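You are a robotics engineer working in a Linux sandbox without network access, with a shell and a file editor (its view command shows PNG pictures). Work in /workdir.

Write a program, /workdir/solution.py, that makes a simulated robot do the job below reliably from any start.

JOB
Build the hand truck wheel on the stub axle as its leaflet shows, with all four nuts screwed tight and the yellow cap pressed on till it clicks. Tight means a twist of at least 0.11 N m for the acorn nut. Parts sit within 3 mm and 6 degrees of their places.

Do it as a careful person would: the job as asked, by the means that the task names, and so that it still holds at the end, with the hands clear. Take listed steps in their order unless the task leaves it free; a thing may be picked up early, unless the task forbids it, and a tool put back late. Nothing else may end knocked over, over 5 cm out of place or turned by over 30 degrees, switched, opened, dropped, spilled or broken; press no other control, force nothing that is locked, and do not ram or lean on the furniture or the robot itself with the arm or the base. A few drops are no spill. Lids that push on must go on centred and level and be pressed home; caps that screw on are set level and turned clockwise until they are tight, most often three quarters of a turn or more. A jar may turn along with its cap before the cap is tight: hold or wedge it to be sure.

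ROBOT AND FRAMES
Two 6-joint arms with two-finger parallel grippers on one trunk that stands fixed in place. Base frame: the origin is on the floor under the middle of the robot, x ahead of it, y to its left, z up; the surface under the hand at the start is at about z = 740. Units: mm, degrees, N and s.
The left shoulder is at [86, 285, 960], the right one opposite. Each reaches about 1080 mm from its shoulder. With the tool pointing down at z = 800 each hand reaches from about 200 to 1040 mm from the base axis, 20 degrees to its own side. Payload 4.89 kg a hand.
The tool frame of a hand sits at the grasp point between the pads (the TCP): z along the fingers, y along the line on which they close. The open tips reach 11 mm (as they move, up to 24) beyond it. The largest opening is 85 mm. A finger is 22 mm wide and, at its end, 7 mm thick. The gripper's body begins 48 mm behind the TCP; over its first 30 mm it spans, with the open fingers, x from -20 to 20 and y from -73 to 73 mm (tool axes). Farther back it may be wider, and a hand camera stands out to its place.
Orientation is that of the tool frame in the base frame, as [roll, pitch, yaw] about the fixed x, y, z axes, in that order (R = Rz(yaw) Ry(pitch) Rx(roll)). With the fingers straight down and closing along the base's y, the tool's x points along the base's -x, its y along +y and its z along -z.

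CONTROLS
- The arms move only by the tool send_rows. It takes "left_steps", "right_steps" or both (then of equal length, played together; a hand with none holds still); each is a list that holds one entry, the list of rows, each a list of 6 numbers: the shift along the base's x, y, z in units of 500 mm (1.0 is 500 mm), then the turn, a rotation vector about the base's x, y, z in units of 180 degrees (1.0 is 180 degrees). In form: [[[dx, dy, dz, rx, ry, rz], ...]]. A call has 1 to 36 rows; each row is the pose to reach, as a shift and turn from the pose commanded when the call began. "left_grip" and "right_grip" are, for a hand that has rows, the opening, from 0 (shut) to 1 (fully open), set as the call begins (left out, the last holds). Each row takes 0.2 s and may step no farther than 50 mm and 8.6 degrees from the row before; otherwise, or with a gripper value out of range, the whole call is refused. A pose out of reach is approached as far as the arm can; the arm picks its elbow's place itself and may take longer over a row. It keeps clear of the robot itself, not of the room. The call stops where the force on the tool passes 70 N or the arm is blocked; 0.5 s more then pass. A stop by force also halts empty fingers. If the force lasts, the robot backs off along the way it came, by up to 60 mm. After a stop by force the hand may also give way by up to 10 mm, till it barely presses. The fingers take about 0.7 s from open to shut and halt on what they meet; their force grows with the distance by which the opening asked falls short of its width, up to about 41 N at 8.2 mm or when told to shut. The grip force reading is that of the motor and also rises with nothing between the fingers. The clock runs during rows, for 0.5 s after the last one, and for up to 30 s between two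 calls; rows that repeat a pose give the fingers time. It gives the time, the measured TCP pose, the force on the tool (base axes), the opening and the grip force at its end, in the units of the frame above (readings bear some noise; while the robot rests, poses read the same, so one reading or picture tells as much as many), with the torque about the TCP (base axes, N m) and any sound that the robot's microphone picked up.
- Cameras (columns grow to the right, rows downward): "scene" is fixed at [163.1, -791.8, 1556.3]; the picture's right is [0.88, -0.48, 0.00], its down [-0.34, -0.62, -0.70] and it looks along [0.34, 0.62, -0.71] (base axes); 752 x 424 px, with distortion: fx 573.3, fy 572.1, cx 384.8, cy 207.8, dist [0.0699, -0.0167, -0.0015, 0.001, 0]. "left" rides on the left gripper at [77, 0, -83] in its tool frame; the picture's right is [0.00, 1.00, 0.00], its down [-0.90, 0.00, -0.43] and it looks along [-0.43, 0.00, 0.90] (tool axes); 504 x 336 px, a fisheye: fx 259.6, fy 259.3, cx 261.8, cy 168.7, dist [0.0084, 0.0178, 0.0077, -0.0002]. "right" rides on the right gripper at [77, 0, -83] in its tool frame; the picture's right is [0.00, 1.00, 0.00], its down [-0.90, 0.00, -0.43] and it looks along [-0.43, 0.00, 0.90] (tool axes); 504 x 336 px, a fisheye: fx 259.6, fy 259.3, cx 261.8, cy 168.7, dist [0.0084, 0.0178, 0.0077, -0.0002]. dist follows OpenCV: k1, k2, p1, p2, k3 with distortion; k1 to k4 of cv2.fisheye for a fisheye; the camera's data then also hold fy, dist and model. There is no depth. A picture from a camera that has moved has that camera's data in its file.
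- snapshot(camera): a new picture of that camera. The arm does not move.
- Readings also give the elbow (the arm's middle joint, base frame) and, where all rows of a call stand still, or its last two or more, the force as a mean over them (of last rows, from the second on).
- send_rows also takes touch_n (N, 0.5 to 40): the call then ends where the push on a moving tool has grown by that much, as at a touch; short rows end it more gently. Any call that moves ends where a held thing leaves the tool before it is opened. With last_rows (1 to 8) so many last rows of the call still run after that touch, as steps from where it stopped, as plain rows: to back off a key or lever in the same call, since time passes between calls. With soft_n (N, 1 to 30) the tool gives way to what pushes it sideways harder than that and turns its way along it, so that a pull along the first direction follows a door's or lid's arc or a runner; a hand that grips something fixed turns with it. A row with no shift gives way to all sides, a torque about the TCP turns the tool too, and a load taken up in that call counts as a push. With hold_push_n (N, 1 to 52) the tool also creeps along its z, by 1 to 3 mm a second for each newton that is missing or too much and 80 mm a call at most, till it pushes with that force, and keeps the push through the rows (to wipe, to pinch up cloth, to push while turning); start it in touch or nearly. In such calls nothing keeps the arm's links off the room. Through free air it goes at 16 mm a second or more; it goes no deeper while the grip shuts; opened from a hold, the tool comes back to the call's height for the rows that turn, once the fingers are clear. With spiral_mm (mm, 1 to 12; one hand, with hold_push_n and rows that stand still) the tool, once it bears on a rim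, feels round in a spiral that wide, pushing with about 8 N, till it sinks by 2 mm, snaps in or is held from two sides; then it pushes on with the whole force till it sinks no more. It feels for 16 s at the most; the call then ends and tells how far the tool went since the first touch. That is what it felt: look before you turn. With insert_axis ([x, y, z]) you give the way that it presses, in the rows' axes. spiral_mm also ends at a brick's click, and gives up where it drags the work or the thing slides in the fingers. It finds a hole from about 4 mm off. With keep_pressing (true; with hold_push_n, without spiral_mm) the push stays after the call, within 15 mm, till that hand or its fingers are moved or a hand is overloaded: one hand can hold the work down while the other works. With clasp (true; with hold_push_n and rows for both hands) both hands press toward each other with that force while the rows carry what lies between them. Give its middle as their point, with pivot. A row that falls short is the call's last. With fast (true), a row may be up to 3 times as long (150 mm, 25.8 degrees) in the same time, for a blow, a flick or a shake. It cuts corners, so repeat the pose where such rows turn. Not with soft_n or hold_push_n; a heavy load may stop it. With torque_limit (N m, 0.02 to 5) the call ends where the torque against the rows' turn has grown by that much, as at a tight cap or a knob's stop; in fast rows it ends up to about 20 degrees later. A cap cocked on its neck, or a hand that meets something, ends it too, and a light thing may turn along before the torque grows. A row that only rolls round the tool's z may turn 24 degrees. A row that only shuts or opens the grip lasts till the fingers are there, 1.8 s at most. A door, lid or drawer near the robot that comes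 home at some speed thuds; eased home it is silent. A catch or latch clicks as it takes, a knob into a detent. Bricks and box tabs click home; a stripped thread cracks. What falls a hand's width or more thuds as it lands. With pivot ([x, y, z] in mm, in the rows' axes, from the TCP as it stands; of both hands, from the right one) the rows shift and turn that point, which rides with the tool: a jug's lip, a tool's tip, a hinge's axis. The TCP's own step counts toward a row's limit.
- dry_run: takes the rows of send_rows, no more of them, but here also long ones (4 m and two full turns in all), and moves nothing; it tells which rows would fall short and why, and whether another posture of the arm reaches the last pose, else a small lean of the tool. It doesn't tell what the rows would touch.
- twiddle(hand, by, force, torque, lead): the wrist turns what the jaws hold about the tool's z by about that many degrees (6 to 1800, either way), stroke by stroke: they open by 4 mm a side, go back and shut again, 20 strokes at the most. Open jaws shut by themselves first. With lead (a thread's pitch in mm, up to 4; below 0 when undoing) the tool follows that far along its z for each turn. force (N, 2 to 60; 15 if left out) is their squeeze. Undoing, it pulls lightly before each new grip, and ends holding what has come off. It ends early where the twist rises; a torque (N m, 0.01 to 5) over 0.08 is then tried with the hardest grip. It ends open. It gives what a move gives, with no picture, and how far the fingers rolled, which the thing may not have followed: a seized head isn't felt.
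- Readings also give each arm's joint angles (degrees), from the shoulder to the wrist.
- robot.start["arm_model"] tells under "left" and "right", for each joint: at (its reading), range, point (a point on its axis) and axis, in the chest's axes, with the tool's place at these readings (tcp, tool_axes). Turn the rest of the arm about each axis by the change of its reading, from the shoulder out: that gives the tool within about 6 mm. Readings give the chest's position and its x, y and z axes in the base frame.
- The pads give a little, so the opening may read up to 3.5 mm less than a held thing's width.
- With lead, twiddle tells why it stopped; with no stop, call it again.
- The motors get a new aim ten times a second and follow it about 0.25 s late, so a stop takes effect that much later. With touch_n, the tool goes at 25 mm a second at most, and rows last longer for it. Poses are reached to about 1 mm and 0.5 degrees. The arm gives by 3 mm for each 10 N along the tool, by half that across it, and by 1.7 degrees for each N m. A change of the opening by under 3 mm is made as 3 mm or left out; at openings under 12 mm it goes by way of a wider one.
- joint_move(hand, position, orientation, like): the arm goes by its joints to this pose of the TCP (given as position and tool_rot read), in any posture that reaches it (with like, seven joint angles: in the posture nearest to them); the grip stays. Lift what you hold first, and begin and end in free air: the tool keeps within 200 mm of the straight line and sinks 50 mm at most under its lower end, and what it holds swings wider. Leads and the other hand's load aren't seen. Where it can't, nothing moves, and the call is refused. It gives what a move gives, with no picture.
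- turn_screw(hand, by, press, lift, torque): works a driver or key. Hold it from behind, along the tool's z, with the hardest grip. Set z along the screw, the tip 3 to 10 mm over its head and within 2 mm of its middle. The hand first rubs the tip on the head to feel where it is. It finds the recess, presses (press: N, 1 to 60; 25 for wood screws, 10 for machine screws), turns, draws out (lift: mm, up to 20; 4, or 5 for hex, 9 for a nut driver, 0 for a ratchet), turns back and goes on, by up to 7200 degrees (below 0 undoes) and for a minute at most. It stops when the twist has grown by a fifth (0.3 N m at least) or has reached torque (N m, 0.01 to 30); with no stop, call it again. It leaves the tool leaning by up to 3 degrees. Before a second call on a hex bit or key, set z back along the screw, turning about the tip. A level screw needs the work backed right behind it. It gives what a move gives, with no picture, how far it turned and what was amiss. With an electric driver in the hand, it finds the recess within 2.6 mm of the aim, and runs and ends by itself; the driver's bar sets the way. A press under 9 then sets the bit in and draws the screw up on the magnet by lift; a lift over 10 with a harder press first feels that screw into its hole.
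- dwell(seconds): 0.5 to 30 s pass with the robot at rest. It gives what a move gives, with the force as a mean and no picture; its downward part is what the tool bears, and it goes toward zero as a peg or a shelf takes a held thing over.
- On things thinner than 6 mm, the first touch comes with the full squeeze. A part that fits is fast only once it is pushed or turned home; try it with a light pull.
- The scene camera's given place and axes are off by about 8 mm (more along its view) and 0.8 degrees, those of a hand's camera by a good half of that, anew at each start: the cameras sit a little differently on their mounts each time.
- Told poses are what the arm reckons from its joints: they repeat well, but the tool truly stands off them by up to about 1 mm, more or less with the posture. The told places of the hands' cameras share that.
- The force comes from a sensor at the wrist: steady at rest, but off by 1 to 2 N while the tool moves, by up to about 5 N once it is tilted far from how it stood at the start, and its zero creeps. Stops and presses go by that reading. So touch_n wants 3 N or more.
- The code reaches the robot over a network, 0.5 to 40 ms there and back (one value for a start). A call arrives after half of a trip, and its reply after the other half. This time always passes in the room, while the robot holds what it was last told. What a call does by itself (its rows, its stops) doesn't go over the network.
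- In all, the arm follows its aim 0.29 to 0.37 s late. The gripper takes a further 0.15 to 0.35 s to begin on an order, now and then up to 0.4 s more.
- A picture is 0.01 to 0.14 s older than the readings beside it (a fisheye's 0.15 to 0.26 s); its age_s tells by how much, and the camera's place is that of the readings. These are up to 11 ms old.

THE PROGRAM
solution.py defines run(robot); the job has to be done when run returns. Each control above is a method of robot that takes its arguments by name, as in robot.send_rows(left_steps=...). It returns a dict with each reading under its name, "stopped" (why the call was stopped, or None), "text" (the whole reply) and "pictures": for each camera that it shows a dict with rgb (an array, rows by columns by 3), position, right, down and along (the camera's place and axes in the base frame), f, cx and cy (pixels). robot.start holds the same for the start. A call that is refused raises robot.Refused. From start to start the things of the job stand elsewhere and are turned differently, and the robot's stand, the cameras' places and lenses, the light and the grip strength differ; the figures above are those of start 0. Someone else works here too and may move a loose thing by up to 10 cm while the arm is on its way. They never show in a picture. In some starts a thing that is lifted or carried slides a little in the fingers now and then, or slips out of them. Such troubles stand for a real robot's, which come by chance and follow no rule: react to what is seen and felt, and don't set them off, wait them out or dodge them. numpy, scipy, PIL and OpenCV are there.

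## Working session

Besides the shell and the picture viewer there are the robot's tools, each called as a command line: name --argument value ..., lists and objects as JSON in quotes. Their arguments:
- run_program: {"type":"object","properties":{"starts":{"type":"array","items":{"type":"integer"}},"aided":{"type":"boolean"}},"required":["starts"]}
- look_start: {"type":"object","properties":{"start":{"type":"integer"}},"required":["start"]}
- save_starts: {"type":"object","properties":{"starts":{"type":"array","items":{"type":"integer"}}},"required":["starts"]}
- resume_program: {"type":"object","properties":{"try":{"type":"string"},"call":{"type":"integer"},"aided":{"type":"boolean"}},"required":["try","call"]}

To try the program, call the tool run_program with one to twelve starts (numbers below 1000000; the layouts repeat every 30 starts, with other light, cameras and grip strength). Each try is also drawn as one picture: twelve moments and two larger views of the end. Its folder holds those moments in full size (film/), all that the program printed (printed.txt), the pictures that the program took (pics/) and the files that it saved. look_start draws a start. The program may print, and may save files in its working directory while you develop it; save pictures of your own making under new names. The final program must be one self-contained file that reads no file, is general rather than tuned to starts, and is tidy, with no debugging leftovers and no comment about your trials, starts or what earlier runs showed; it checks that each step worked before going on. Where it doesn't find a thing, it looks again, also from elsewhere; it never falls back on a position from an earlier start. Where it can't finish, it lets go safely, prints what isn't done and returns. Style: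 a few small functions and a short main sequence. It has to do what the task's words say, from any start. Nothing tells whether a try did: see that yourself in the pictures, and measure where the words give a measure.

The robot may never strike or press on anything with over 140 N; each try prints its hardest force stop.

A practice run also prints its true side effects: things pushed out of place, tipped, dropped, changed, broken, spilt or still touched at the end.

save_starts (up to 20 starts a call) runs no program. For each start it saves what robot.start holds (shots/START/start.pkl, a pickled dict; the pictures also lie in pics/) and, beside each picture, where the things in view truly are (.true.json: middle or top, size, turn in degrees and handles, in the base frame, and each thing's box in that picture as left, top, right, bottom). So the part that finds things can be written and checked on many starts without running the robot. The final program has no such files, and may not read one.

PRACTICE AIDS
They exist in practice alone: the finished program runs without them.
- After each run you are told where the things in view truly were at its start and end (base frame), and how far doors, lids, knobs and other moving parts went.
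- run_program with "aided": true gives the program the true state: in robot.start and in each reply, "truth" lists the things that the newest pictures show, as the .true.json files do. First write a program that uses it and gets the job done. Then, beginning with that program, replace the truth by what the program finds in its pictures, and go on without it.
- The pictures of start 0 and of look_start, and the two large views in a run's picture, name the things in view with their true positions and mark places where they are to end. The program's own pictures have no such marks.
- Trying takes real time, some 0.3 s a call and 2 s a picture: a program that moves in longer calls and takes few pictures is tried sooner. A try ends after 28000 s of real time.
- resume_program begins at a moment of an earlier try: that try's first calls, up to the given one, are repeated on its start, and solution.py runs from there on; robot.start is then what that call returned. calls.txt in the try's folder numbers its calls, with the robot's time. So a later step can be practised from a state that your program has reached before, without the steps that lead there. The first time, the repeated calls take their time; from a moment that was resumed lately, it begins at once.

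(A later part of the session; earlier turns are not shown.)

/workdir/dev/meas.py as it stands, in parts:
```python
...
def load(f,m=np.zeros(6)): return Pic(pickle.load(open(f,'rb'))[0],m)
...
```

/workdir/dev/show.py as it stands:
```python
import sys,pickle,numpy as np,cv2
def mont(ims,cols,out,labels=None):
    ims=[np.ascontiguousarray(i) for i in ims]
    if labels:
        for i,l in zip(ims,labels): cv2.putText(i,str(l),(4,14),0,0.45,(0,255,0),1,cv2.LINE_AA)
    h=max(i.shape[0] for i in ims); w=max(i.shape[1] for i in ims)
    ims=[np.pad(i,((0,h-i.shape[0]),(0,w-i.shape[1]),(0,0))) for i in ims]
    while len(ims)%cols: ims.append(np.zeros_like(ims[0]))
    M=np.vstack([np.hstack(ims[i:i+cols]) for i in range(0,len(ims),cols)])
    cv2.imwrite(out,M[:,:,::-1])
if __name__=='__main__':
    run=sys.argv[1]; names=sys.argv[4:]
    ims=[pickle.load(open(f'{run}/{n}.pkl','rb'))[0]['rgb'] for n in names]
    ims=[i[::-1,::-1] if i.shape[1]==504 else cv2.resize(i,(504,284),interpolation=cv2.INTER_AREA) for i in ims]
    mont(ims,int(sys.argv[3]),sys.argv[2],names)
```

```bash
cd /workdir; cat src/c_view.py src/d_table.py
```

```text
# ---------------------------------------------------------------- seeing

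class View:
    """A hand camera's picture. The mount is that camera's shift and turn from its told place."""

    def __init__(self, picture, mount, tcp, tool, gap):
        self.picture, self.mount = picture, mount
        self.rgb = cv2.GaussianBlur(picture['rgb'].astype(np.float32) / 255, (0, 0), .6)
        self.lab = cv2.cvtColor(self.rgb, cv2.COLOR_RGB2Lab)
        self.told = np.column_stack([picture[axis] for axis in ('right', 'down', 'along')])
        self.colours = colour_shares(self.rgb)
        fingers = [finger_slices(gap) * [1, side, 1] @ tool.T + tcp for side in (1, -1)]
        self.clear = self.outside(np.vstack(f[i:i + 2]) for f in fingers for i in range(4))

    def camera(self):
        return self.picture['position'] + self.told @ self.mount[:3], self.told @ turn(self.mount[3:])

    def pixels(self, points):
        eye, axes = self.camera()
        lens, ray = self.picture, (points - eye) @ axes
        off = np.hypot(ray[..., :1], ray[..., 1:2]) + 1e-9
        angle = np.arctan2(off, ray[..., 2:])
        bent = angle * np.polyval([*lens['dist'][::-1], 1], angle ** 2)
        return ray[..., :2] * bent / off * [lens['f'], lens['fy']] + [lens['cx'], lens['cy']]

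    def outside(self, solids, margin=0):
        """1 where the picture shows none of the convex solids, each given by its corners."""
        mask = np.ones(self.rgb.shape[:2], np.float32)
        for corners in solids:
            cv2.fillConvexPoly(mask, cv2.convexHull(np.int32(self.pixels(corners).clip(-999, 1500))), 0)
        return cv2.erode(mask, np.ones((2 * margin + 1,) * 2))

    def edges(self, bodies, foot, R, offsets):
        """For each contour point: its weight, the edge strength at the offsets across it, and how
        far it moves that way as the part shifts and turns and as the camera shifts and turns."""
        eye, axes = self.camera()
        points, runs = contour(bodies, (eye - foot) @ R)
        points = points @ R.T + foot
        at = self.pixels(points)
        slopes = self.pixels(points[:, None] + np.eye(3)) - at[:, None]
        run = np.einsum('ni,nij->nj', runs @ R.T, slopes)
        across = unit(run)[:, ::-1] * [1, -1]
        pull = np.einsum('nij,nj->ni', slopes, across)
        moves = np.hstack([pull, np.radians(np.cross(points - foot, pull)),
                           -pull @ axes, -np.radians(np.cross(points - eye, pull)) @ axes])
        line, half = at[:, None] + offsets[:, None] * across[:, None], max(.6, offsets[-1] / 10) * across[:, None]
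        step = sample(self.lab, line + half) - sample(self.lab, line - half)
        weight = np.linalg.norm(run, axis=1) * (sample(self.clear, line[:, [0, -1]]).min(1) > .99)
        return weight, np.linalg.norm(step, axis=2) ** .5, moves


def colour_shares(rgb):
    """How red, blue, yellow, dark and grey each pixel is, judged against the table's wood."""
    r, g, b = np.moveaxis(rgb, -1, 0)
    wooden = (g > .7 * r) & (g < .95 * r) & (b > .55 * g) & (b < .86 * g) & (g > .2)
    wood = np.median(rgb[wooden], 0) if wooden.any() else np.array([.63, .54, .38])
    r, g, b = np.moveaxis(np.log((rgb + .02) / (wood + .02)), -1, 0)

    def ramp(value, low, high):
        return np.clip((value - low) / (high - low), 0, 1)

    red, blue = ramp(r - g, .35, .6), ramp(b - r, .6, .9)
    yellow = ramp(g - b, .17, .45) * (1 - red)
    dark = ramp(-g, .55, .9) * (1 - red) * (1 - blue) * (1 - yellow)
    grey = ramp(b - r, .12, .36) * (1 - blue) * (1 - ramp(-g, .7, 1.1))
    return np.dstack([red, blue, yellow, dark, grey]).astype(np.float32)


def sample(image, pixels):
    return cv2.remap(image, pixels.astype(np.float32), None, cv2.INTER_LINEAR)


def fit(views, bodies, foot, R, freedom, spans=(10, 6, 3, 2)):
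    """Moves the bodies until their contours lie on the views' edges, searching spans pixels wide.

    Each row of freedom is one likely error: a shift and turn of the part, then of the camera's
    mount. Returns the pose, the contours' length in view and their mean edge strength."""
    freedom = np.pad(freedom, [(0, 0), (0, 12 - freedom.shape[1])])
    moved, random = np.zeros(len(freedom)), np.random.default_rng(0)
    for span in spans:
        offsets = np.linspace(-span, span, 41)
        weight, strength, moves = map(np.concatenate, zip(*(v.edges(bodies, foot, R, offsets) for v in views)))
        moves, share, prior = moves @ freedom.T, weight / (weight.sum() + 1e-9), np.eye(len(moved))
        strength -= strength.mean(1, keepdims=True) * .5

        def score(tries):
            index = np.clip(tries @ moves.T * (20 / span) + 20.5, 0, 40).astype(int)
            return strength[np.arange(len(share)), index] @ share

        best, spread = 0 * moved, np.linalg.inv(moves.T * share @ moves * len(moved) * 6 / span ** 2 + prior)
        for _ in range(4 if span > 3 else 0):
            tries = random.multivariate_normal(best, spread, 300, method='cholesky')
            elite = tries[np.argsort(score(tries) - .01 * ((moved + tries) ** 2).sum(1))[-25:]]
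            best, spread = elite.mean(0), .8 * np.cov(elite.T) + .1 * spread
        for _ in range(12 if span <= 3 else 0):
            pull = np.maximum(strength, 0) ** 3 * np.exp(-(offsets - (moves @ best)[:, None]) ** 2 * 5 / span ** 2) + 1e-9
            trust = weight * pull.sum(1) ** .33 / 20
            best = np.linalg.solve(moves.T * trust @ moves + prior, moves.T @ (trust * (pull @ offsets) / pull.sum(1)) - moved)
        moved, step = moved + best, best @ freedom
        foot, R = foot + step[:3], turn(step[3:6]) @ R
        views[0].mount += step[6:]
    return foot, R, weight.sum(), score(best[None])[0]


class Plan:
    """The views' colour shares laid on a level plane; what the hiding solids cover is left out."""
    CELL = 2.

    def __init__(self, views, middle, reach, hiding=()):
        x, y = (np.arange(-r, r + 1, self.CELL) for r in np.broadcast_to(reach, 2))
        self.points = middle + x[:, None, None] * X + y[:, None] * Y
        total, self.weight = 0, 0
        for view in views:
            pixels, rays = view.pixels(self.points), view.camera()[0] - self.points
            sharpness = (rays[..., 2] * 300 / (rays ** 2).sum(2)) ** 3
            weight = sample(view.clear * view.outside(hiding, 3), pixels) * sharpness
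            total, self.weight = total + sample(view.colours, pixels) * weight[..., None], self.weight + weight
        self.seen = (self.weight > .02).astype(np.float32)
        self.colours = total / (self.weight[..., None] + 1e-9) * self.seen[..., None]

    def spots(self, part):
        """(strength, point) for each patch of the part's colour and size, the strongest first."""
        outer = part.radius * 1.15 + 4
        offsets = np.arange(-int((outer + 8) / self.CELL), int((outer + 8) / self.CELL) + 1) * self.CELL
        distance = np.hypot(offsets, offsets[:, None])

        def mean(where, share=self.colours[..., part.colour]):
            kernel = where / where.sum()
            return cv2.filter2D(share, -1, kernel) / np.maximum(cv2.filter2D(self.seen, -1, kernel), .6)

        strength = (mean((distance >= part.hole) & (distance <= part.radius * .93))
                    - 1.5 * mean((distance > outer) & (distance < outer + 8)))
        if part.hole:
            strength -= .5 * mean(distance < part.hole * .7, self.colours.sum(2))
        peaks = (strength > .18) & (strength == cv2.dilate(strength, np.uint8(distance < part.radius + 6)))
        return sorted(zip(strength[peaks], self.points[peaks]), key=lambda spot: -spot[0])

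    def largest(self, mask, closing):
        """The points of the mask's largest patch, with gaps up to closing mm filled."""
        kernel = np.ones((int(closing / self.CELL) | 1,) * 2)
        count, labels, stats, _ = cv2.connectedComponentsWithStats(cv2.morphologyEx(np.uint8(mask), cv2.MORPH_CLOSE, kernel))
        return self.points[labels == 1 + stats[1:, cv2.CC_STAT_AREA].argmax()] if count > 1 else np.zeros((0, 3))


def rests(part):
    """The ways that a part may lie, as (orientation, how much its tilt is in doubt)."""
    spins = (0, 30, 60) if part.studs else (0, 30) if part is PARTS['nut'] else (0,)
    tilts = [0, 90] if part.two_sided else [0, 90, 180]
    if part.radius > 1.3 * part.height:
        tilts += [20, 50]
    for slope in tilts:
        level = slope in (0, 180)
        ways = [0] if level else range(0, 180 if part.two_sided and slope == 90 else 360, 30 if slope == 90 else 60)
        for way, spin in product(ways, spins if level or not part.studs else spins[:1]):
            yield turn(Z, way) @ turn(Y, slope) @ turn(Z, spin), not level


def half_height(part, R):
    """How far the part's lowest point lies under its middle."""
    upright = abs(R[2, 2])
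    return upright * part.height / 2 + np.sqrt(max(1 - upright ** 2, 0)) * part.radius


def shows_thread(views, foot, R):
    """Above 0 if a nut's dark thread shows where this pose has it, below 0 if it doesn't."""
    evidence = 0
    for view in views:
        facing = max(unit(foot - view.camera()[0]) @ R[:, 2], 0)
        light = sample(view.lab, view.pixels(foot + np.array([[*arc(0, 0, 1.5, 1.5, range(0, 360, 90)),
            *arc(0, 0, 20, 20, range(0, 360, 30))]]) @ np.array([R[:, 0], R[:, 1]])))[0, :, 0]
        evidence += facing * np.clip(.65 - light[:4].min() / np.median(light[4:]), -.3, .3)
    return evidence


def measure(views, part, middle):
    """The best pose of the part near middle: (merit, mean edge strength, foot, R)."""
    spans = (16, 9, 5, 3, 2) if part.radius > 50 else (9, 5, 3, 2)
    results = []
    for R, tilted in rests(part):
        freedom = [[4, 0, 0, 0, 0, 0], [0, 4, 0, 0, 0, 0], [0, 0, 3, 0, 0, 0], [0, 0, 0, *(R[:, 2] * 10)]]
        if tilted:
            freedom += [[0, 0, 0, *(Z * 12)], [0, 0, 0, *(unit(np.cross(Z, R[:, 2])) * (3 if tilt(R) > 89 else 10))]]
        foot, R, length, mean = fit(views, part.bodies, middle - R[:, 2] * part.height / 2, R, np.array(freedom), spans)
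        merit = mean * length ** .4 * (.92 if tilted else 1)
        if part is PARTS['nut']:
            merit *= 1 + shows_thread(views, foot, R)
        if foot[2] + R[2, 2] * part.height / 2 - half_height(part, R) > TABLE - 6:
            results.append((merit, mean, foot, R))
    return max(results, key=lambda result: result[0], default=(0, 0, middle, np.eye(3)))


def spots_in_depth(views, part, middle, reach, top):
    """The part's spots at whatever height up to top they show best, the strongest first."""
    found = [spot for z in np.arange(TABLE + min(part.height, 2 * part.radius) / 2, top + part.height / 2 + 1, 6)
             for spot in Plan(views, np.array([*middle[:2], z]), reach + part.radius * 1.2 + 12).spots(part)]
    best = []
    for strength, point in sorted(found, key=lambda spot: -spot[0]):
        if np.hypot(*(point - middle)[:2]) < reach and all(np.linalg.norm(point - p) > part.radius + 8 for _, p in best):
            best.append((strength, point))
    return best


# ---------------------------------------------------------------- what stands on the table

@dataclass(eq=False)
class Thing:
    kind: str
    at: np.ndarray
    strength: float = 1.
    lost: bool = False      # it left the fingers about here and may lie on top of something

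    def overlaps(self, other):
        part, distance = PARTS[self.kind], np.hypot(*(self.at - other.at)[:2])
        return abs(distance - part.wall) < part.radius - part.wall + PARTS[other.kind].radius * .6


def solid(x, y, radius, top):
    return [(x + dx, y + dy, z) for dx, dy in arc(0, 0, radius, radius, range(0, 360, 30))
            for z in np.linspace(TABLE, top, 3)]


class Table:
    """The axle's place, and all obstacles as upright posts (x, y, radius, top)."""
    REACH = np.array([370., 540.])

    def __init__(self, axle):
        self.axle, self.things, self.leaflet, self.mounted = axle, [], [], []
        self.wheel_yaw = 0.

    def find_leaflet(self, view):
        plan = Plan([view], self.axle + 300 * X, (170, 380))
        paper = plan.largest(plan.colours[..., GREY] > .6, 10)
        if len(paper) < 3000:
            raise Trouble('the leaflet is not in sight')
        ends = [paper[(paper[:, 0] + side * .4 * paper[:, 1]).argmin()] for side in (1, -1)]
        back = np.cross(unit(ends[1] - ends[0]), Z)
        self.leaflet = [(*(foot + back * depth)[:2], 14, TABLE + min(2 * depth + 10, 270))
                        for foot in np.linspace(*ends, 22) for depth in range(12, 190, 22)]

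    def fixed_posts(self):
        x, y, _ = self.axle
        stand = [(x + dx, y + dy, 13, TABLE + 8) for dx in range(-40, 41, 20) for dy in range(-60, 61, 20)]
        return [(x, y, 8, TABLE + AXLE_HEIGHT), *stand, *self.leaflet, *self.mounted]

    def posts(self):
        posts = self.fixed_posts()
        for thing in self.things:
            part, (x, y, _) = PARTS[thing.kind], thing.at
            top = TABLE + max(part.height, 18)
            if part.wall:
                posts += [(x + dx, y + dy, 28, top) for dx, dy in arc(0, 0, part.wall, part.wall, range(0, 360, 15))]
            else:
                posts.append((x, y, max(part.radius, 12) + 1, top))
        return np.array(posts)

    def forget(self, at, reach):
        self.things = [t for t in self.things if np.hypot(*(t.at - at)[:2]) > reach]

    def note(self, views, middle, reach):
        """Replaces the loose things round middle by those that the views show on the table."""
        middle = np.array([*middle[:2], TABLE + 11])
        plan = Plan(views, middle, reach + 40, [np.array(solid(*post)) for post in self.fixed_posts()])

        def covered(point):
            cell = np.round((point - plan.points[0, 0])[:2] / plan.CELL).astype(int)
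            return (np.all(abs(point - middle)[:2] < reach) and plan.seen[tuple(cell)]
                    and np.all(abs(point - self.axle)[:2] < self.REACH))

        big = np.min(reach) > 200
        kinds = [kind for kind, part in PARTS.items() if big or part.radius < 50]
        self.things = [t for t in self.things if t.lost or not (t.kind in kinds and covered(t.at))]
        found = [Thing(kind, point, strength) for kind in kinds for strength, point in plan.spots(PARTS[kind])
                 if covered(point) or (PARTS[kind].wall and strength > .5)]
        for thing in sorted(found, key=lambda t: -t.strength - (PARTS[t.kind].radius > 50)):
            if not any(other.overlaps(thing) for other in self.things if not other.lost):
                self.things.append(thing)
```

```bash
cd /workdir; cat dev/lib.py dev/motion.py; cat solution.py
```

```text
import glob,pickle,sys,time,re,os
for _f in sorted(glob.glob('/workdir/src/[a-y]_*.py')): exec(compile(open(_f).read(),_f,'exec'))
sys.path.insert(0,'/workdir/dev')
from show import mont
np.set_printoptions(suppress=True,precision=2,linewidth=200)
def ld(f): return pickle.load(open(f,'rb'))
def overlay(v,bodies,foot,R,size=300,half=None):
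    eye,_=v.camera(); P,_=contour(bodies,(eye-foot)@R); q=v.pixels(P@R.T+foot)
    c=(q.min(0)+q.max(0))/2; h=half or np.abs(q-c).max()*1.3; k=size/2/h
    A=np.array([[k,0,size/2-k*c[0]],[0,k,size/2-k*c[1]]])
    im=cv2.warpAffine(v.picture['rgb'],A,(size,size),flags=cv2.INTER_CUBIC)
    for w in q: cv2.circle(im,tuple(int(round(a)) for a in A@[*w,1]),1 if size>250 else 0,(0,255,0),-1)
    return im[::-1,::-1]
CAL=ld('/workdir/out/cal.pkl')
KIND={'collar':'collar','washer':'washer','bearing':'bearing','hub':'hub','sleeve':'sleeve','tire':'tire','plate':'rim','nut':'nut','cap':'cap'}
def truth_pose(t):
    k=KIND[t['name'].split()[-1]]; c=np.array(t['centre'],float)
    if t['tilt']<10: R=turn(Z,t['yaw'])
    elif k=='nut': R=turn(Z,t['yaw']+90)@turn(Y,-90)
    else: R=turn(Y,-t['tilt'])
    return c-R[:,2]*t['size'][2]/2,R
def pairs(kinds=None):
    for f in sorted(glob.glob('/workdir/runs/013_start*/*_a.pkl')):
        run='runs/'+f.split('/')[-2]; tag=f.split('/')[-1][:-6]; k=KIND[re.sub(r'\d','',tag)]
        if kinds and k not in kinds: continue
        m=CAL[run,'left' if k=='nut' else 'right'].copy()
        (pa,ra),(pb,rb)=ld(f),ld(f[:-5]+'b.pkl')
        c=np.array(pb['position'])+150*np.array(pb['along'])
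        ts=[t for t in rb['truth'] if KIND.get(t['name'].split()[-1])==k]
        t=min(ts,key=lambda t:np.linalg.norm(t['centre']-c))
        yield run,tag,k,[V(pa,m),V(pb,m)],t

CAMAX=Rotation.from_matrix(np.array([[0,1,0],[-.9,0,-.43],[-.43,0,.9]]).T).as_matrix()
def toolpose(p):
    A=np.column_stack([p[a] for a in ('right','down','along')]); R=Rotation.from_matrix(A@CAMAX.T).as_matrix()
    return np.array(p['position'])-R@[77,0,-83],R
def V(p,m,gap=85): return View(p,m,*toolpose(p),gap)
SHAPES={k:p.bodies for k,p in PARTS.items()}; SHAPES['stand']=STAND
import numpy as np, cv2, pickle, time
from scipy.spatial.transform import Rotation as Rot
np.set_printoptions(suppress=True, precision=2, linewidth=200)
TABLE = 740.0
UP = np.array([0., 0., 1.])

def say(*a):
    with open('log.txt', 'a') as f: print(*a, file=f)

def unit(v):
    return v / np.linalg.norm(v, axis=-1, keepdims=True)

def turn(axis, degrees):
    return Rot.from_rotvec(np.asarray(axis, float) * degrees, degrees=True).as_matrix()

def down(yaw=0., lean=0.):
    return turn(UP, yaw) @ turn([0, 1, 0], 180 - lean)

def reach(gap):
    return np.interp(gap, [15, 25, 35, 50, 70, 85], [24.1, 23.9, 23.2, 20.8, 16.2, 10.8])

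class Arm:
    def __init__(self, robot, side):
        self.robot, self.side = robot, side
        self.sign = 1 if side == 'right' else -1
        self.base = np.array([60., -420. * self.sign, 960.])
        self.reply = robot.start
        self.p, self.R = self.measured()
    def read(self, key):
        return np.array(self.reply[f'{self.side}_{key}'], float)
    def measured(self):
        return self.read('position'), Rot.from_euler('xyz', self.read('tool_rot'), degrees=True).as_matrix()
    def wrist(self, p, z):
        w = p - 242 * z - self.base
        a = np.arctan2(w[1], w[0]) - self.sign * np.arcsin(min(1, 134 / np.hypot(*w[:2])))
        m = np.array([-np.sin(a), np.cos(a), 0])
        return w + self.base, m, unit(np.cross(z, m))
    def roll(self, p, R):
        u = self.wrist(p, R[:, 2])[2]
        return np.degrees(np.arctan2(u @ R[:, 1], -u @ R[:, 0]))
    def play(self, poses, grip=None, **options):
        while poses:
            part, poses = poses[:36], poses[36:]
            rows = [[*((p - self.p) / 500), *(Rot.from_matrix(R @ self.R.T).as_rotvec() / np.pi)] for p, R in part]
            call = {f'{self.side}_steps': [rows], **options}
            if grip is not None:
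                call[f'{self.side}_grip'] = float(np.clip(grip / 85, 0, 1))
            self.reply = self.robot.send_rows(**call)
            if self.reply['stopped'] or 'out of reach' in self.reply['text'] or 'hold_push_n' in options or 'soft_n' in options:
                self.p, self.R = self.measured()
                return False
            self.p, self.R = part[-1]
        return True
    def line(self, p=None, R=None, step=45., hold=0, **options):
        p = self.p if p is None else np.array(p, float)
        w = Rot.from_matrix((self.R if R is None else R) @ self.R.T).as_rotvec(degrees=True)
        n = int(max(np.linalg.norm(p - self.p) / step, np.linalg.norm(w) / 8)) + 1
        poses = [(self.p + (p - self.p) * t, turn(w, t) @ self.R) for t in np.arange(1, n + 1) / n]
        return self.play(poses + poses[-1:] * hold, **options)
    def fly(self, p, R, **options):
        p = np.array(p, float)
        r0, r1 = self.roll(self.p, self.R), self.roll(p, R)
        def pose(t):
            q, z = self.p + (p - self.p) * t, unit(self.R[:, 2] * (1 - t) + R[:, 2] * t)
            x = turn(z, r0 + (r1 - r0) * t) @ -self.wrist(q, z)[2]
            return q, np.column_stack([x, np.cross(z, x), z])
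        n = int(np.linalg.norm(p - self.p) / 45) + 1
        while True:
            poses = [pose(t) for t in np.arange(n + 1) / n]
            if all(Rot.from_matrix(a[1].T @ b[1]).magnitude() < np.radians(8.3) for a, b in zip(poses, poses[1:])):
                return self.play(poses[1:], **options)
            n += 1
    def travel(self, p, R, height=900., **options):
        p = np.array(p, float)
        poses = []
        if self.p[2] < height - 1: self.line([*self.p[:2], height])
        self.fly([*p[:2], max(height, p[2])], R, **options)
        if p[2] < height: self.line(p)
    def log(self, tag):
        r = self.reply
        extra = {k: v for k, v in r.items() if not k.startswith(('left_', 'right_', 'chest', 'stopped')) and 'joints allow' not in k and k not in ('text', 'pictures', 'truth', 't', 'stopped')}
        say(f"{tag:14s} t{r['t']:.0f} p{self.read('position')} F{self.read('contact_force')} T{self.read('wrist_torque')} gap {self.read('finger_gap')} gf {self.read('grip_force')}", (r['stopped'] or '')[:110].replace('the force on the tool changed by as much as was asked; the commanded pose now','touch'), extra or '')
    def snap(self, name=None, cam=None):
        r = self.robot.snapshot(camera=cam or self.side)
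        p = r['pictures'][cam or self.side]
        if name: pickle.dump((p, {k: v for k, v in r.items() if k != 'pictures'}), open(name + '.pkl', 'wb'))
        self.truth = r.get('truth')
        return p
    def near(self, name, c):
        ts = [t for t in self.truth if name in t['name']]
        t = min(ts, key=lambda t: np.hypot(t['centre'][0] - c[0], t['centre'][1] - c[1])) if ts else None
        say('    TRUTH', t and (t['name'], t['centre'], t['yaw'], t['tilt'], t['foot_top_z']))
        return t
import numpy as np, cv2, pickle, time
from scipy.spatial.transform import Rotation as Rot
np.set_printoptions(suppress=True, precision=2, linewidth=200)
TABLE = 740.0
UP = np.array([0., 0., 1.])

def say(*a):
    with open('log.txt', 'a') as f: print(*a, file=f)

def unit(v):
    return v / np.linalg.norm(v, axis=-1, keepdims=True)

def turn(axis, degrees):
    return Rot.from_rotvec(np.asarray(axis, float) * degrees, degrees=True).as_matrix()

def down(yaw=0., lean=0.):
    return turn(UP, yaw) @ turn([0, 1, 0], 180 - lean)

def reach(gap):
    return np.interp(gap, [15, 25, 35, 50, 70, 85], [24.1, 23.9, 23.2, 20.8, 16.2, 10.8])

class Arm:
    def __init__(self, robot, side):
        self.robot, self.side = robot, side
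        self.sign = 1 if side == 'right' else -1
        self.base = np.array([60., -420. * self.sign, 960.])
        self.reply = robot.start
        self.p, self.R = self.measured()
    def read(self, key):
        return np.array(self.reply[f'{self.side}_{key}'], float)
    def measured(self):
        return self.read('position'), Rot.from_euler('xyz', self.read('tool_rot'), degrees=True).as_matrix()
    def wrist(self, p, z):
        w = p - 242 * z - self.base
        a = np.arctan2(w[1], w[0]) - self.sign * np.arcsin(min(1, 134 / np.hypot(*w[:2])))
        m = np.array([-np.sin(a), np.cos(a), 0])
        return w + self.base, m, unit(np.cross(z, m))
    def roll(self, p, R):
        u = self.wrist(p, R[:, 2])[2]
        return np.degrees(np.arctan2(u @ R[:, 1], -u @ R[:, 0]))
    def play(self, poses, grip=None, **options):
        while poses:
            part, poses = poses[:36], poses[36:]
            rows = [[*((p - self.p) / 500), *(Rot.from_matrix(R @ self.R.T).as_rotvec() / np.pi)] for p, R in part]
            call = {f'{self.side}_steps': [rows], **options}
            if grip is not None:
                call[f'{self.side}_grip'] = float(np.clip(grip / 85, 0, 1))
            self.reply = self.robot.send_rows(**call)
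            if self.reply['stopped'] or 'out of reach' in self.reply['text'] or 'hold_push_n' in options or 'soft_n' in options:
                self.p, self.R = self.measured()
                return False
            self.p, self.R = part[-1]
        return True
    def line(self, p=None, R=None, step=45., hold=0, **options):
        p = self.p if p is None else np.array(p, float)
        w = Rot.from_matrix((self.R if R is None else R) @ self.R.T).as_rotvec(degrees=True)
        n = int(max(np.linalg.norm(p - self.p) / step, np.linalg.norm(w) / 8)) + 1
        poses = [(self.p + (p - self.p) * t, turn(w, t) @ self.R) for t in np.arange(1, n + 1) / n]
        return self.play(poses + poses[-1:] * hold, **options)
    def fly(self, p, R, **options):
        p = np.array(p, float)
        r0, r1 = self.roll(self.p, self.R), self.roll(p, R)
        def pose(t):
            q, z = self.p + (p - self.p) * t, unit(self.R[:, 2] * (1 - t) + R[:, 2] * t)
            x = turn(z, r0 + (r1 - r0) * t) @ -self.wrist(q, z)[2]
            return q, np.column_stack([x, np.cross(z, x), z])
        n = int(np.linalg.norm(p - self.p) / 45) + 1
        while True:
            poses = [pose(t) for t in np.arange(n + 1) / n]
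            if all(Rot.from_matrix(a[1].T @ b[1]).magnitude() < np.radians(8.3) for a, b in zip(poses, poses[1:])):
                return self.play(poses[1:], **options)
            n += 1
    def travel(self, p, R, height=900., **options):
        p = np.array(p, float)
        poses = []
        if self.p[2] < height - 1: self.line([*self.p[:2], height])
        self.fly([*p[:2], max(height, p[2])], R, **options)
        if p[2] < height: self.line(p)
    def log(self, tag):
        r = self.reply
        extra = {k: v for k, v in r.items() if not k.startswith(('left_', 'right_', 'chest', 'stopped')) and 'joints allow' not in k and k not in ('text', 'pictures', 'truth', 't', 'stopped')}
        say(f"{tag:14s} t{r['t']:.0f} p{self.read('position')} F{self.read('contact_force')} T{self.read('wrist_torque')} gap {self.read('finger_gap')} gf {self.read('grip_force')}", (r['stopped'] or '')[:110].replace('the force on the tool changed by as much as was asked; the commanded pose now','touch'), extra or '')
    def snap(self, name=None, cam=None):
        r = self.robot.snapshot(camera=cam or self.side)
        p = r['pictures'][cam or self.side]
        if name: pickle.dump((p, {k: v for k, v in r.items() if k != 'pictures'}), open(name + '.pkl', 'wb'))
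        self.truth = r.get('truth')
        return p
    def near(self, name, c):
        ts = [t for t in self.truth if name in t['name']]
        t = min(ts, key=lambda t: np.hypot(t['centre'][0] - c[0], t['centre'][1] - c[1])) if ts else None
        say('    TRUTH', t and (t['name'], t['centre'], t['yaw'], t['tilt'], t['foot_top_z']))
        return t

def project(p, P):
    d=P-p['position']; x=d@p['right']; y=d@p['down']; z=d@p['along']
    r=np.hypot(x,y); th=np.arctan2(r,z); s=th/np.maximum(r,1e-9)
    return np.stack([p['cx']+p['f']*x*s, p['cy']+p['fy']*y*s],-1)
def plate(p):
    X,Y=np.meshgrid(np.arange(400,900.),np.arange(-450,150.)); q=project(p,np.stack([X,Y,0*X+748],-1)).astype(np.float32)
    im=cv2.remap(p['rgb'],q[...,0],q[...,1],cv2.INTER_LINEAR).astype(int)
    M=((im[...,2]>im[...,0]*1.3)&(im[...,2]>50)).astype(np.uint8)
    n,l,st,_=cv2.connectedComponentsWithStats(M); k=1+st[1:,4].argmax()
    (x,y),_,_=cv2.minAreaRect(np.argwhere(l==k)[:,::-1].astype(np.float32))
    return np.array([x+400,y-450,748])
def view(A, name, c, dist, yaw, lean, off=0):
    R = down(yaw, lean); d = R @ turn([0,1,0],off) @ [-0.43,0,0.9]
    A.fly(c-d*dist - R@[77,0,-83],R,hold=1) if 0 else A.fly(c-d*dist - R@[77,0,-83],R)
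    A.log(name); A.snap(name)

def get(arm,name,c):
    ts=[t for t in arm.truth if name in t['name']]
    return min(ts,key=lambda t:np.hypot(t['centre'][0]-c[0],t['centre'][1]-c[1]))
def rel(arm,name,tag):
    p,R=arm.measured(); ts=[t for t in arm.truth if name in t['name']]
    if not ts: say('   REL',tag,'unseen'); return
    t=get(arm,name,p); say('   REL',tag,R.T@(t['centre']-p),t['yaw'],t['tilt'],'gap',arm.read('finger_gap'))
def looks(arm,tag,c,yaw,z):
    other=min((yaw+90,yaw-90),key=lambda y:abs(arm.roll(np.r_[c[:2],z],down(y))))
    arm.travel([*c[:2],z],down(other),grip=85,height=890); arm.snap(tag+'_a')
    arm.fly([*c[:2],z],down(yaw)); arm.snap(tag+'_b')
def run(robot):
    A = Arm(robot,'right'); B = Arm(robot,'left')
    c=plate(robot.start['pictures']['right']); T={}
    def sv(arm,dx,dy,lean):
        arm.fly([c[0]+dx,c[1]+dy,1040],down(0,lean)); arm.snap(f'sv_{arm.side}_{dx}_{dy}')
        for t in arm.truth: T[t['name'],round(t['centre'][0]/20),round(t['centre'][1]/20)]=t
    for a in [(A,-72,-330,-12),(A,90,-330,10),(B,90,330,10),(B,-72,330,-12)]: sv(*a)
    for k,(yaw,lean,dist) in enumerate([(-100,0,270),(-50,20,280),(0,-5,250)]): view(B,f'lcal{k}',c,dist,yaw,lean)
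    B.line(B.p+[0,100,130]); B.fly([450,520,1100],down())
    for a in [(A,90,0,10),(A,-72,0,-12)]: sv(*a)
    for k,(yaw,lean,dist) in enumerate([(-100,0,250),(-40,20,260),(0,-20,230),(0,0,250),(80,0,250),(140,-15,240)]): view(A,f'rcal{k}',c,dist,yaw,lean)
    G={'collar':(26,5,16),'washer':(32,11,17),'bearing':(35,3,11),'hub':(40,36.5,53),'sleeve':(23,14,24),'plate':(48,4,12),'cap':(30,3,22),'tire':(47,33,52)}
    for k,t in enumerate(list(T.values())):
        n=t['name'].split()[-1]; p=np.array(t['centre'],float)
        if n not in G or np.hypot(*(p-A.base)[:2])>860: continue
        w,tip,h=G[n]; tag=f'{n}{k}'
        yaw={'washer':90,'hub':(t['yaw']+45)%90-45,'plate':(t['yaw']+45)%90-45}.get(n,0)
        looks(A,tag,p,yaw,TABLE+h+(110 if n=='tire' else 45))
        t=get(A,n,p); p=np.array(t['centre'],float)
        if t['tilt']>10: continue
        if n=='tire': p[1]-=76.5
        g=[*p[:2],TABLE+tip+reach(w)]
        A.line([*p[:2],g[2]+30],grip=w+18); A.line(g,step=8,touch_n=8); A.line(grip=0); A.log(tag+' shut')
        A.line(A.p+UP*25); A.snap(tag+'_h0'); rel(A,n,'h0')
        o=c[:2]-[0,76.5*(n=='tire')]
        A.travel([*o,900],down(0),height=900); A.log(tag+' over'); A.snap(tag+'_h1'); rel(A,n,'h1')
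        A.travel(np.add(g,[0,0,12]),down(yaw),height=900); A.log(tag+' back'); A.line(g,step=5,touch_n=5); A.line(grip=w+14)
    A.line(A.p+UP*150); A.fly([450,-450,1000],down())
    for k,t in enumerate(list(T.values())):
        p=np.array(t['centre'],float)
        if 'nut' not in t['name'] or np.hypot(*(p-B.base)[:2])>860: continue
        looks(B,f'nut{k}',p,0,TABLE+60)
    B.line(B.p+UP*150)
```

View /workdir/start0/pics/000_scene.png

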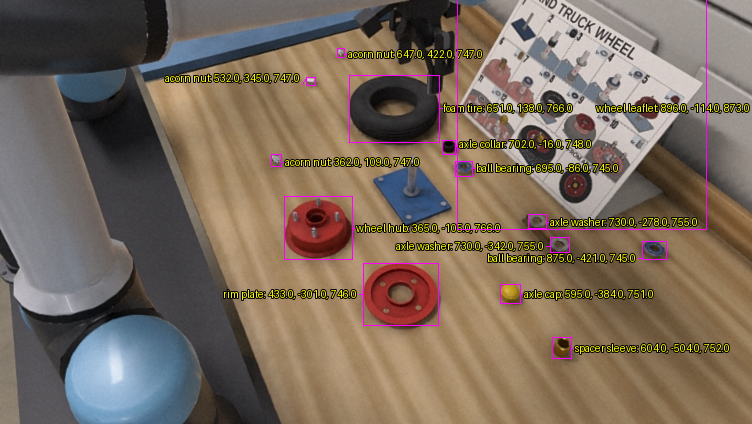

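```bash
cd /workdir; cat dev/t_sv.py dev/t_cal.py dev/t_meas.py; cat dev/show.py; ls runs/013_start1 | head -80; head -c 2500 runs/013_start1/log.txt; python3 -c "
import pickle
L=pickle.load(open('out/layouts.pkl','rb'))
print(type(L)); k=list(L)[0] if isinstance(L,dict) else 0
print(L[k])
"
```

```text
exec(open('/workdir/dev/lib.py').read())
LAY=ld('out/layouts.pkl'); ims=[]; stats={}
for run in sorted(glob.glob('runs/01[23]_start*')):
    views=[];T={}
    for f in sorted(glob.glob(run+'/sv_*.pkl')):
        p,r=ld(f); views.append(V(p,CAL[run,f.split('_')[2]]))
        if f.endswith('right_90_0.pkl'): mid=views[-1]
        for t in r['truth']: T[t['name'],round(t['centre'][0]/10),round(t['centre'][1]/10)]=t
    tb=Table(CAL[run,'axle','right']); t0=time.time(); tb.find_leaflet(mid); tb.note(views,tb.axle,tb.REACH); dt=time.time()-t0
    lf=[t for t in T.values() if 'leaflet' in t['name']][0]; a,b=np.array(tb.leaflet[0][:2]),np.array(tb.leaflet[-9][:2])
    msg=[]
    for k in PARTS:
        ts=[t for t in T.values() if KIND.get(t['name'].split()[-1])==k]; th=[t for t in tb.things if t.kind==k]; s=''
        for h in th:
            d=min(np.hypot(*(t['centre'][:2]-h.at[:2])) for t in ts); ok=d<PARTS[k].radius*.3+6
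            stats.setdefault(k,([],[],[]))[0 if ok else 1].append(h.strength); s+='T' if ok else 'f'
            if ok: stats[k][2].append(d)
        if s[:len(ts)]!='T'*len(ts): msg.append(f'{k}:{s}/{len(ts)}')
    print(run[5:],f'{dt:.1f}s','leaflet',((a+b)/2-lf['centre'][:2]).round(),round(np.linalg.norm(a-b)),round(heading(b-a)-180-lf['yaw'],1),len(tb.things),msg)
    if run.split('start')[1] in sys.argv[1:]:
        plan=Plan(views,tb.axle+11*Z,tb.REACH+40,[np.array(solid(*p)) for p in tb.fixed_posts()])
        im=np.uint8(np.clip(plan.colours@np.array([[255,0,0],[0,80,255],[255,255,0],[150,0,200],[255,255,255]])+plan.seen[...,None]*[30,30,10],0,255))
        im=np.ascontiguousarray(im)
        for h in tb.things:
            c=((h.at-plan.points[0,0])[:2]/2).astype(int); cv2.circle(im,(int(c[1]),int(c[0])),int(PARTS[h.kind].radius/2)+2,(0,255,0),1)
        ims.append(im[::-1,::-1])
for k,(a,b,d) in stats.items(): print(k,len(a),np.percentile(a,[0,10,50,100]),'false',len(b),np.percentile(b,[50,90,100]) if b else '','err',np.percentile(d,[50,100]))
if ims: mont(ims,2,'out/a.png')
exec(open('/workdir/dev/lib.py').read())
out={}
runs=sorted(glob.glob('runs/01[23]_start*'))
ims=[]
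for run in runs:
    tr=[t for t in ld(run+'/rcal3.pkl')[1]['truth']]
    for side in ('right','left'):
        fs=sorted(glob.glob(f'{run}/{side[0]}cal*.pkl'))
        m=np.zeros(6); views=[View(ld(f)[0],m) for f in fs]
        if side=='right':
            v=views[3]; Xg,Yg=np.meshgrid(np.arange(400,900.),np.arange(-450,150.)); im=sample(v.rgb,v.pixels(np.stack([Xg,Yg,0*Xg+748],-1)))
            M=(im[...,2]>im[...,0]*1.3)&(im[...,2]>.2); n,l,st,_=cv2.connectedComponentsWithStats(M.astype(np.uint8)); k=1+st[1:,4].argmax()
            (x,y),_,_=cv2.minAreaRect(np.argwhere(l==k)[:,::-1].astype(np.float32)); foot=np.array([x+400,y-450,740.]); R=np.eye(3); c0=foot
            F=np.diag([6,6,0,0,0,1,4,4,4,.5,.5,.5])
        else: F=np.diag([.5,.5,0,0,0,.1,4,4,4,.5,.5,.5])
        F=F[F.any(1)]
        t=time.time(); foot,R,s,mean=fit(views,SHAPES['stand'],foot,R,F,(20,12,8,5,3,3,2,2)); 
        print(run[5:],side,foot,foot-c0,round(heading(R[:,0]),2),m,round(mean,2),round(time.time()-t,2))
        out[run,side]=m; out[run,'axle',side]=foot
        if len(ims)<20: ims.append(overlay(views[1],SHAPES['stand'],foot,R))
pickle.dump(out,open('out/cal.pkl','wb')); mont(ims,5,'out/a.png')
exec(open('/workdir/dev/lib.py').read())
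rs=np.random.default_rng(1); res={}; ims=[]; labs=[]
for run,tag,k,views,t in pairs(sys.argv[1:]):
    f0,R0=truth_pose(t); P=PARTS[k]; c0=np.array(t['centre'],float); t0=time.time()
    sp=spots_in_depth(views,P,c0+rs.uniform(-8,8,3),25,TABLE+(16 if P.radius<50 else 0))
    if not sp: print(run,tag,'NO SPOT'); continue
    merit,mean,f,R=measure(views,P,sp[0][1]); dt=time.time()-t0
    riv=[measure(views,Q,np.r_[sp[0][1][:2],sp[0][1][2] if Q.radius<50 else TABLE+Q.height/2])[0] for Q in PARTS.values() if Q is not P and Q.colour==P.colour and (Q.radius>50)==(P.radius>50)]
    d=f+R[:,2]*P.height/2-c0; e=np.degrees(np.arccos(np.clip(R[:,2]@R0[:,2],-1,1))); y=(turn_between(R0,R)[2]+45)%90-45 if P.studs else 0
    res.setdefault(k,[]).append([*d,e,y,mean,sp[0][0],*(sp[0][1]-c0),max(riv,default=0)/merit,dt])
    if np.abs(d).max()>2.5 or e>6 or abs(y)>1.5 or max(riv,default=0)>merit*.95 or mean<1.25:
        print(run,tag,np.array(res[k][-1])); ims.append(overlay(views[1],P.bodies,f,R,300)); labs.append(run[14:]+tag)
for k,r in res.items(): r=np.array(r); print(k,len(r),'\n med',np.median(r,0),'\n sd ',r.std(0))
if ims: mont(ims[:20],5,'out/a.png',labs)
import sys,pickle,numpy as np,cv2
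def mont(ims,cols,out,labels=None):
    ims=[np.ascontiguousarray(i) for i in ims]
    if labels:
        for i,l in zip(ims,labels): cv2.putText(i,str(l),(4,14),0,0.45,(0,255,0),1,cv2.LINE_AA)
    h=max(i.shape[0] for i in ims); w=max(i.shape[1] for i in ims)
    ims=[np.pad(i,((0,h-i.shape[0]),(0,w-i.shape[1]),(0,0))) for i in ims]
    while len(ims)%cols: ims.append(np.zeros_like(ims[0]))
    M=np.vstack([np.hstack(ims[i:i+cols]) for i in range(0,len(ims),cols)])
    cv2.imwrite(out,M[:,:,::-1])
if __name__=='__main__':
    run=sys.argv[1]; names=sys.argv[4:]
    ims=[pickle.load(open(f'{run}/{n}.pkl','rb'))[0]['rgb'] for n in names]
    ims=[i[::-1,::-1] if i.shape[1]==504 else cv2.resize(i,(504,284),interpolation=cv2.INTER_AREA) for i in ims]
    mont(ims,int(sys.argv[3]),sys.argv[2],names)
bearing2_a.pkl
bearing2_b.pkl
bearing2_h0.pkl
bearing2_h1.pkl
bearing5_a.pkl
bearing5_b.pkl
bearing5_h0.pkl
bearing5_h1.pkl
calls.txt
cap13_a.pkl
cap13_b.pkl
cap13_h0.pkl
cap13_h1.pkl
collar0_a.pkl
collar0_b.pkl
collar0_h0.pkl
collar0_h1.pkl
film
film.png
hub3_a.pkl
hub3_b.pkl
hub3_h0.pkl
hub3_h1.pkl
lcal0.pkl
lcal1.pkl
lcal2.pkl
log.txt
nut10_a.pkl
nut10_b.pkl
nut11_a.pkl
nut11_b.pkl
nut12_a.pkl
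nut12_b.pkl
nut9_a.pkl
nut9_b.pkl
pics
plate7_a.pkl
plate7_b.pkl
plate7_h0.pkl
plate7_h1.pkl
printed.txt
rcal0.pkl
rcal1.pkl
rcal2.pkl
rcal3.pkl
rcal4.pkl
rcal5.pkl
sleeve4_a.pkl
sleeve4_b.pkl
sleeve4_h0.pkl
sleeve4_h1.pkl
solution.py
sv_left_-72_330.pkl
sv_left_90_330.pkl
sv_right_-72_-330.pkl
sv_right_-72_0.pkl
sv_right_90_-330.pkl
sv_right_90_0.pkl
tire6_a.pkl
tire6_b.pkl
tire6_h0.pkl
tire6_h1.pkl
washer1_a.pkl
washer1_b.pkl
washer1_h0.pkl
washer1_h1.pkl
washer8_a.pkl
washer8_b.pkl
washer8_h0.pkl
washer8_h1.pkl
lcal0          t9 p[617.1  -6.8 908.1] F[-0.2  0.3  0.2] T[-0.06 -0.01 -0.01] gap 85.2 gf 0.0  
lcal1          t11 p[546.7  30.5 892.6] F[ 0.7 -0.6  0.3] T[ 0.11  0.1  -0.04] gap 85.2 gf 0.0  
lcal2          t13 p[591.5 -45.3 891.8] F[-0.2  0.4  0.1] T[-0.06 -0.01  0.01] gap 85.2 gf 0.0  
rcal0          t24 p[615.1 -14.4 889.3] F[0.  0.2 0.5] T[-0.03  0.01  0.01] gap 85.2 gf 0.1  
rcal1          t27 p[545.3   8.7 877.8] F[-0.5 -0.6  0.2] T[ 0.08 -0.05  0.04] gap 85.2 gf 0.1  
rcal2          t29 p[632.1 -45.3 871.7] F[-0.2  0.9 -0.9] T[-0.12  0.    0.07] gap 85.2 gf 0.0  
rcal3          t30 p[579.2 -45.3 890.2] F[-0.3  0.8  0.6] T[-0.11 -0.02  0.  ] gap 85.2 gf 0.1  
rcal4          t33 p[604.7 -74.9 890. ] F[0.  0.3 0.3] T[-0.03  0.    0.01] gap 85.2 gf 0.1  
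rcal5          t35 p[602.8 -38.9 883.5] F[-0.8 -1.   0.1] T[ 0.13 -0.09  0.04] gap 85.2 gf 0.1  
collar0 shut   t48 p[478.8 -90.2 769.2] F[0.1 0.5 0.3] T[-0.06  0.02  0.02] gap 25.2 gf 27.1  
   REL h0 [-0.34  0.24 21.  ] -166.0 0 gap 25.2
collar0 over   t51 p[609.4 -45.2 899.8] F[0.3 0.3 0.2] T[-0.03  0.04  0.  ] gap 25.2 gf 27.1  
   REL h1 [ 0.36  0.24 20.8 ] -166.0 0 gap 25.2
collar0 back   t54 p[478.7 -90.5 780.8] F[-0.3  0.4  0.2] T[-0.04 -0.04  0.02] gap 25.2 gf 25.8  
washer1 shut   t69 p[ 775.1 -224.9  774.4] F[ 0.3 -0.1  0.3] T[0.   0.04 0.03] gap 32.0 gf 26.7  
   REL h0 [-0.1  -0.57 18.7 ] -89.0 0 gap 32.0
washer1 over   t74 p[610.2 -44.4 900.1] F[0.2 0.  0.3] T[0.02 0.04 0.02] gap 31.2 gf 26.4  
   REL h1 [ 0.17  0.34 18.1 ] -170.0 0 gap 31.2
washer1 back   t78 p[ 775.4 -224.6  786.5] F[0.6 0.6 0. ] T[-0.07  0.09  0.02] gap 29.6 gf 27.6  
bearing2 shut  t93 p[735.1 -90.9 766.6] F[0.3 0.3 0.4] T[-0.03  0.04  0.02] gap 34.5 gf 26.8  
   REL h0 [-0.84  0.9  46.2 ] 107.0 0 gap 30.4
bearing2 over  t96 p[610.  -45.1 899.7] F[0.3 0.4 0.1] T[-0.04  0.05  0.02] gap 0.0 gf 22.6  
   REL h1 [-125.19  -44.63  155.44] 107.0 0 gap 0.0
bearing2 back  t98 p[735.5 -91.3 778.7] F[0.1 0.4 0.4] T[-0.04  0.02  0.03] gap 0.0 gf 22.3  
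hub3 shut      t115 p[ 407.4 -272.6  799.1] F[-0.4 -0.3  1.6] T[0.2  0.15 0.08] gap 40.8 gf 26.9  
   REL h0 [-0.5   0.76 58.6 ] -84.0 0 gap 38.7
hub3 over      t118 p[608.9 -44.8 899.5] F[0.1 0.4 0.3] T[-0.03  0.02  0.01] gap 0.0 gf 17.7  
   REL h1 [ 202.16 -226.03  133.58] -84.0 0 gap 0.0
hub3 back      t122 p[ 407.7 -272.8  811.3] F[-0.1  0.4  0.5] T[-0.04 -0.01  0.02] gap 0.0 gf 17.7  
sleeve4 shut   t141 p[536.  -76.8 778.4] F[0.  0.2 0.9] T[-0.07 -0.03  0.03] gap 22.4 gf 26<class 'dict'>
(array([ 565, -100]), [{'name': 'axle collar', 'centre': [702.0, -16.0, 748.0], 'size': [26.0, 26.0, 16.0], 'yaw': 174.0, 'tilt': 0, 'foot_top_z': [740.0, 756.0], 'box': [36, 132, 51, 149]}, {'name': 'axle washer', 'centre': [730.0, -278.0, 755.0], 'size': [32.0, 32.0, 3.0], 'yaw': -90.0, 'tilt': 0, 'foot_top_z': [754.0, 757.0], 'box': [-27, 152, -18, 165]}, {'name': 'ball bearing', 'centre': [695.0, -86.0, 745.0], 'size': [35.0, 35.0, 11.0], 'yaw': -16.0, 'tilt': 0, 'foot_top_z': [740.0, 751.0], 'box': [14, 130, 30, 148]}, {'name': 'wheel hub', 'centre': [365.0, -105.0, 766.0], 'size': [124.0, 124.0, 53.0], 'yaw': 107.0, 'tilt': 0, 'foot_top_z': [740.0, 793.0], 'box': [-27, -72, 32, 16]}, {'name': 'spacer sleeve', 'centre': [604.0, -504.0, 752.0], 'size': [23.0, 23.0, 24.0], 'yaw': 86.0, 'tilt': 0, 'foot_top_z': [740.0, 764.0]}, {'name': 'ball bearing', 'centre': [875.0, -421.0, 745.0], 'size': [35.0, 35.0, 11.0], 'yaw': 177.0, 'tilt': 0, 'foot_top_z': [740.0, 751.0], 'box': [-30, 198, -24, 206]}, {'name': 'foam tire', 'centre': [651.0, 138.0, 766.0], 'size': [200.0, 200.0, 52.0], 'yaw': -107.0, 'tilt': 0, 'foot_top_z': [740.0, 792.0], 'box': [37, 33, 160, 171]}, {'name': 'rim plate', 'centre': [433.0, -301.0, 746.0], 'size': [124.0, 124.0, 12.0], 'yaw': 69.0, 'tilt': 0, 'foot_top_z':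 [740.0, 752.0]}, {'name': 'axle washer', 'centre': [730.0, -342.0, 755.0], 'size': [32.0, 32.0, 3.0], 'yaw': -90.0, 'tilt': 0, 'foot_top_z': [754.0, 757.0], 'box': [-39, 153, -31, 165]}, {'name': 'acorn nut', 'centre': [532.0, 345.0, 747.0], 'size': [17.0, 15.0, 23.0], 'yaw': -119.0, 'tilt': 90, 'foot_top_z': [740.0, 755.0], 'box': [211, 7, 228, 26]}, {'name': 'acorn nut', 'centre': [647.0, 422.0, 747.0], 'size': [17.0, 15.0, 23.0], 'yaw': -18.0, 'tilt': 90, 'foot_top_z': [740.0, 755.0], 'box': [269, 90, 288, 105]}, {'name': 'acorn nut', 'centre': [362.0, 109.0, 747.0], 'size': [17.0, 15.0, 23.0], 'yaw': 2.0, 'tilt': 90, 'foot_top_z': [740.0, 755.0], 'box': [62, -76, 87, -56]}, {'name': 'acorn nut', 'centre': [773.0, 322.0, 747.0], 'size': [17.0, 15.0, 23.0], 'yaw': -59.0, 'tilt': 90, 'foot_top_z': [740.0, 755.0], 'box': [208, 169, 222, 184]}, {'name': 'axle cap', 'centre': [595.0, -384.0, 751.0], 'size': [30.0, 30.0, 22.0], 'yaw': -178.0, 'tilt': 0, 'foot_top_z': [740.0, 762.0]}, {'name': 'wheel leaflet', 'centre': [896.0, -114.0, 873.0], 'size': [420.0, 193.0, 265.0], 'yaw': -88.0, 'tilt': 0, 'foot_top_z': [740.0, 1005.0], 'box': [-49, 178, 142, 377]}])
```

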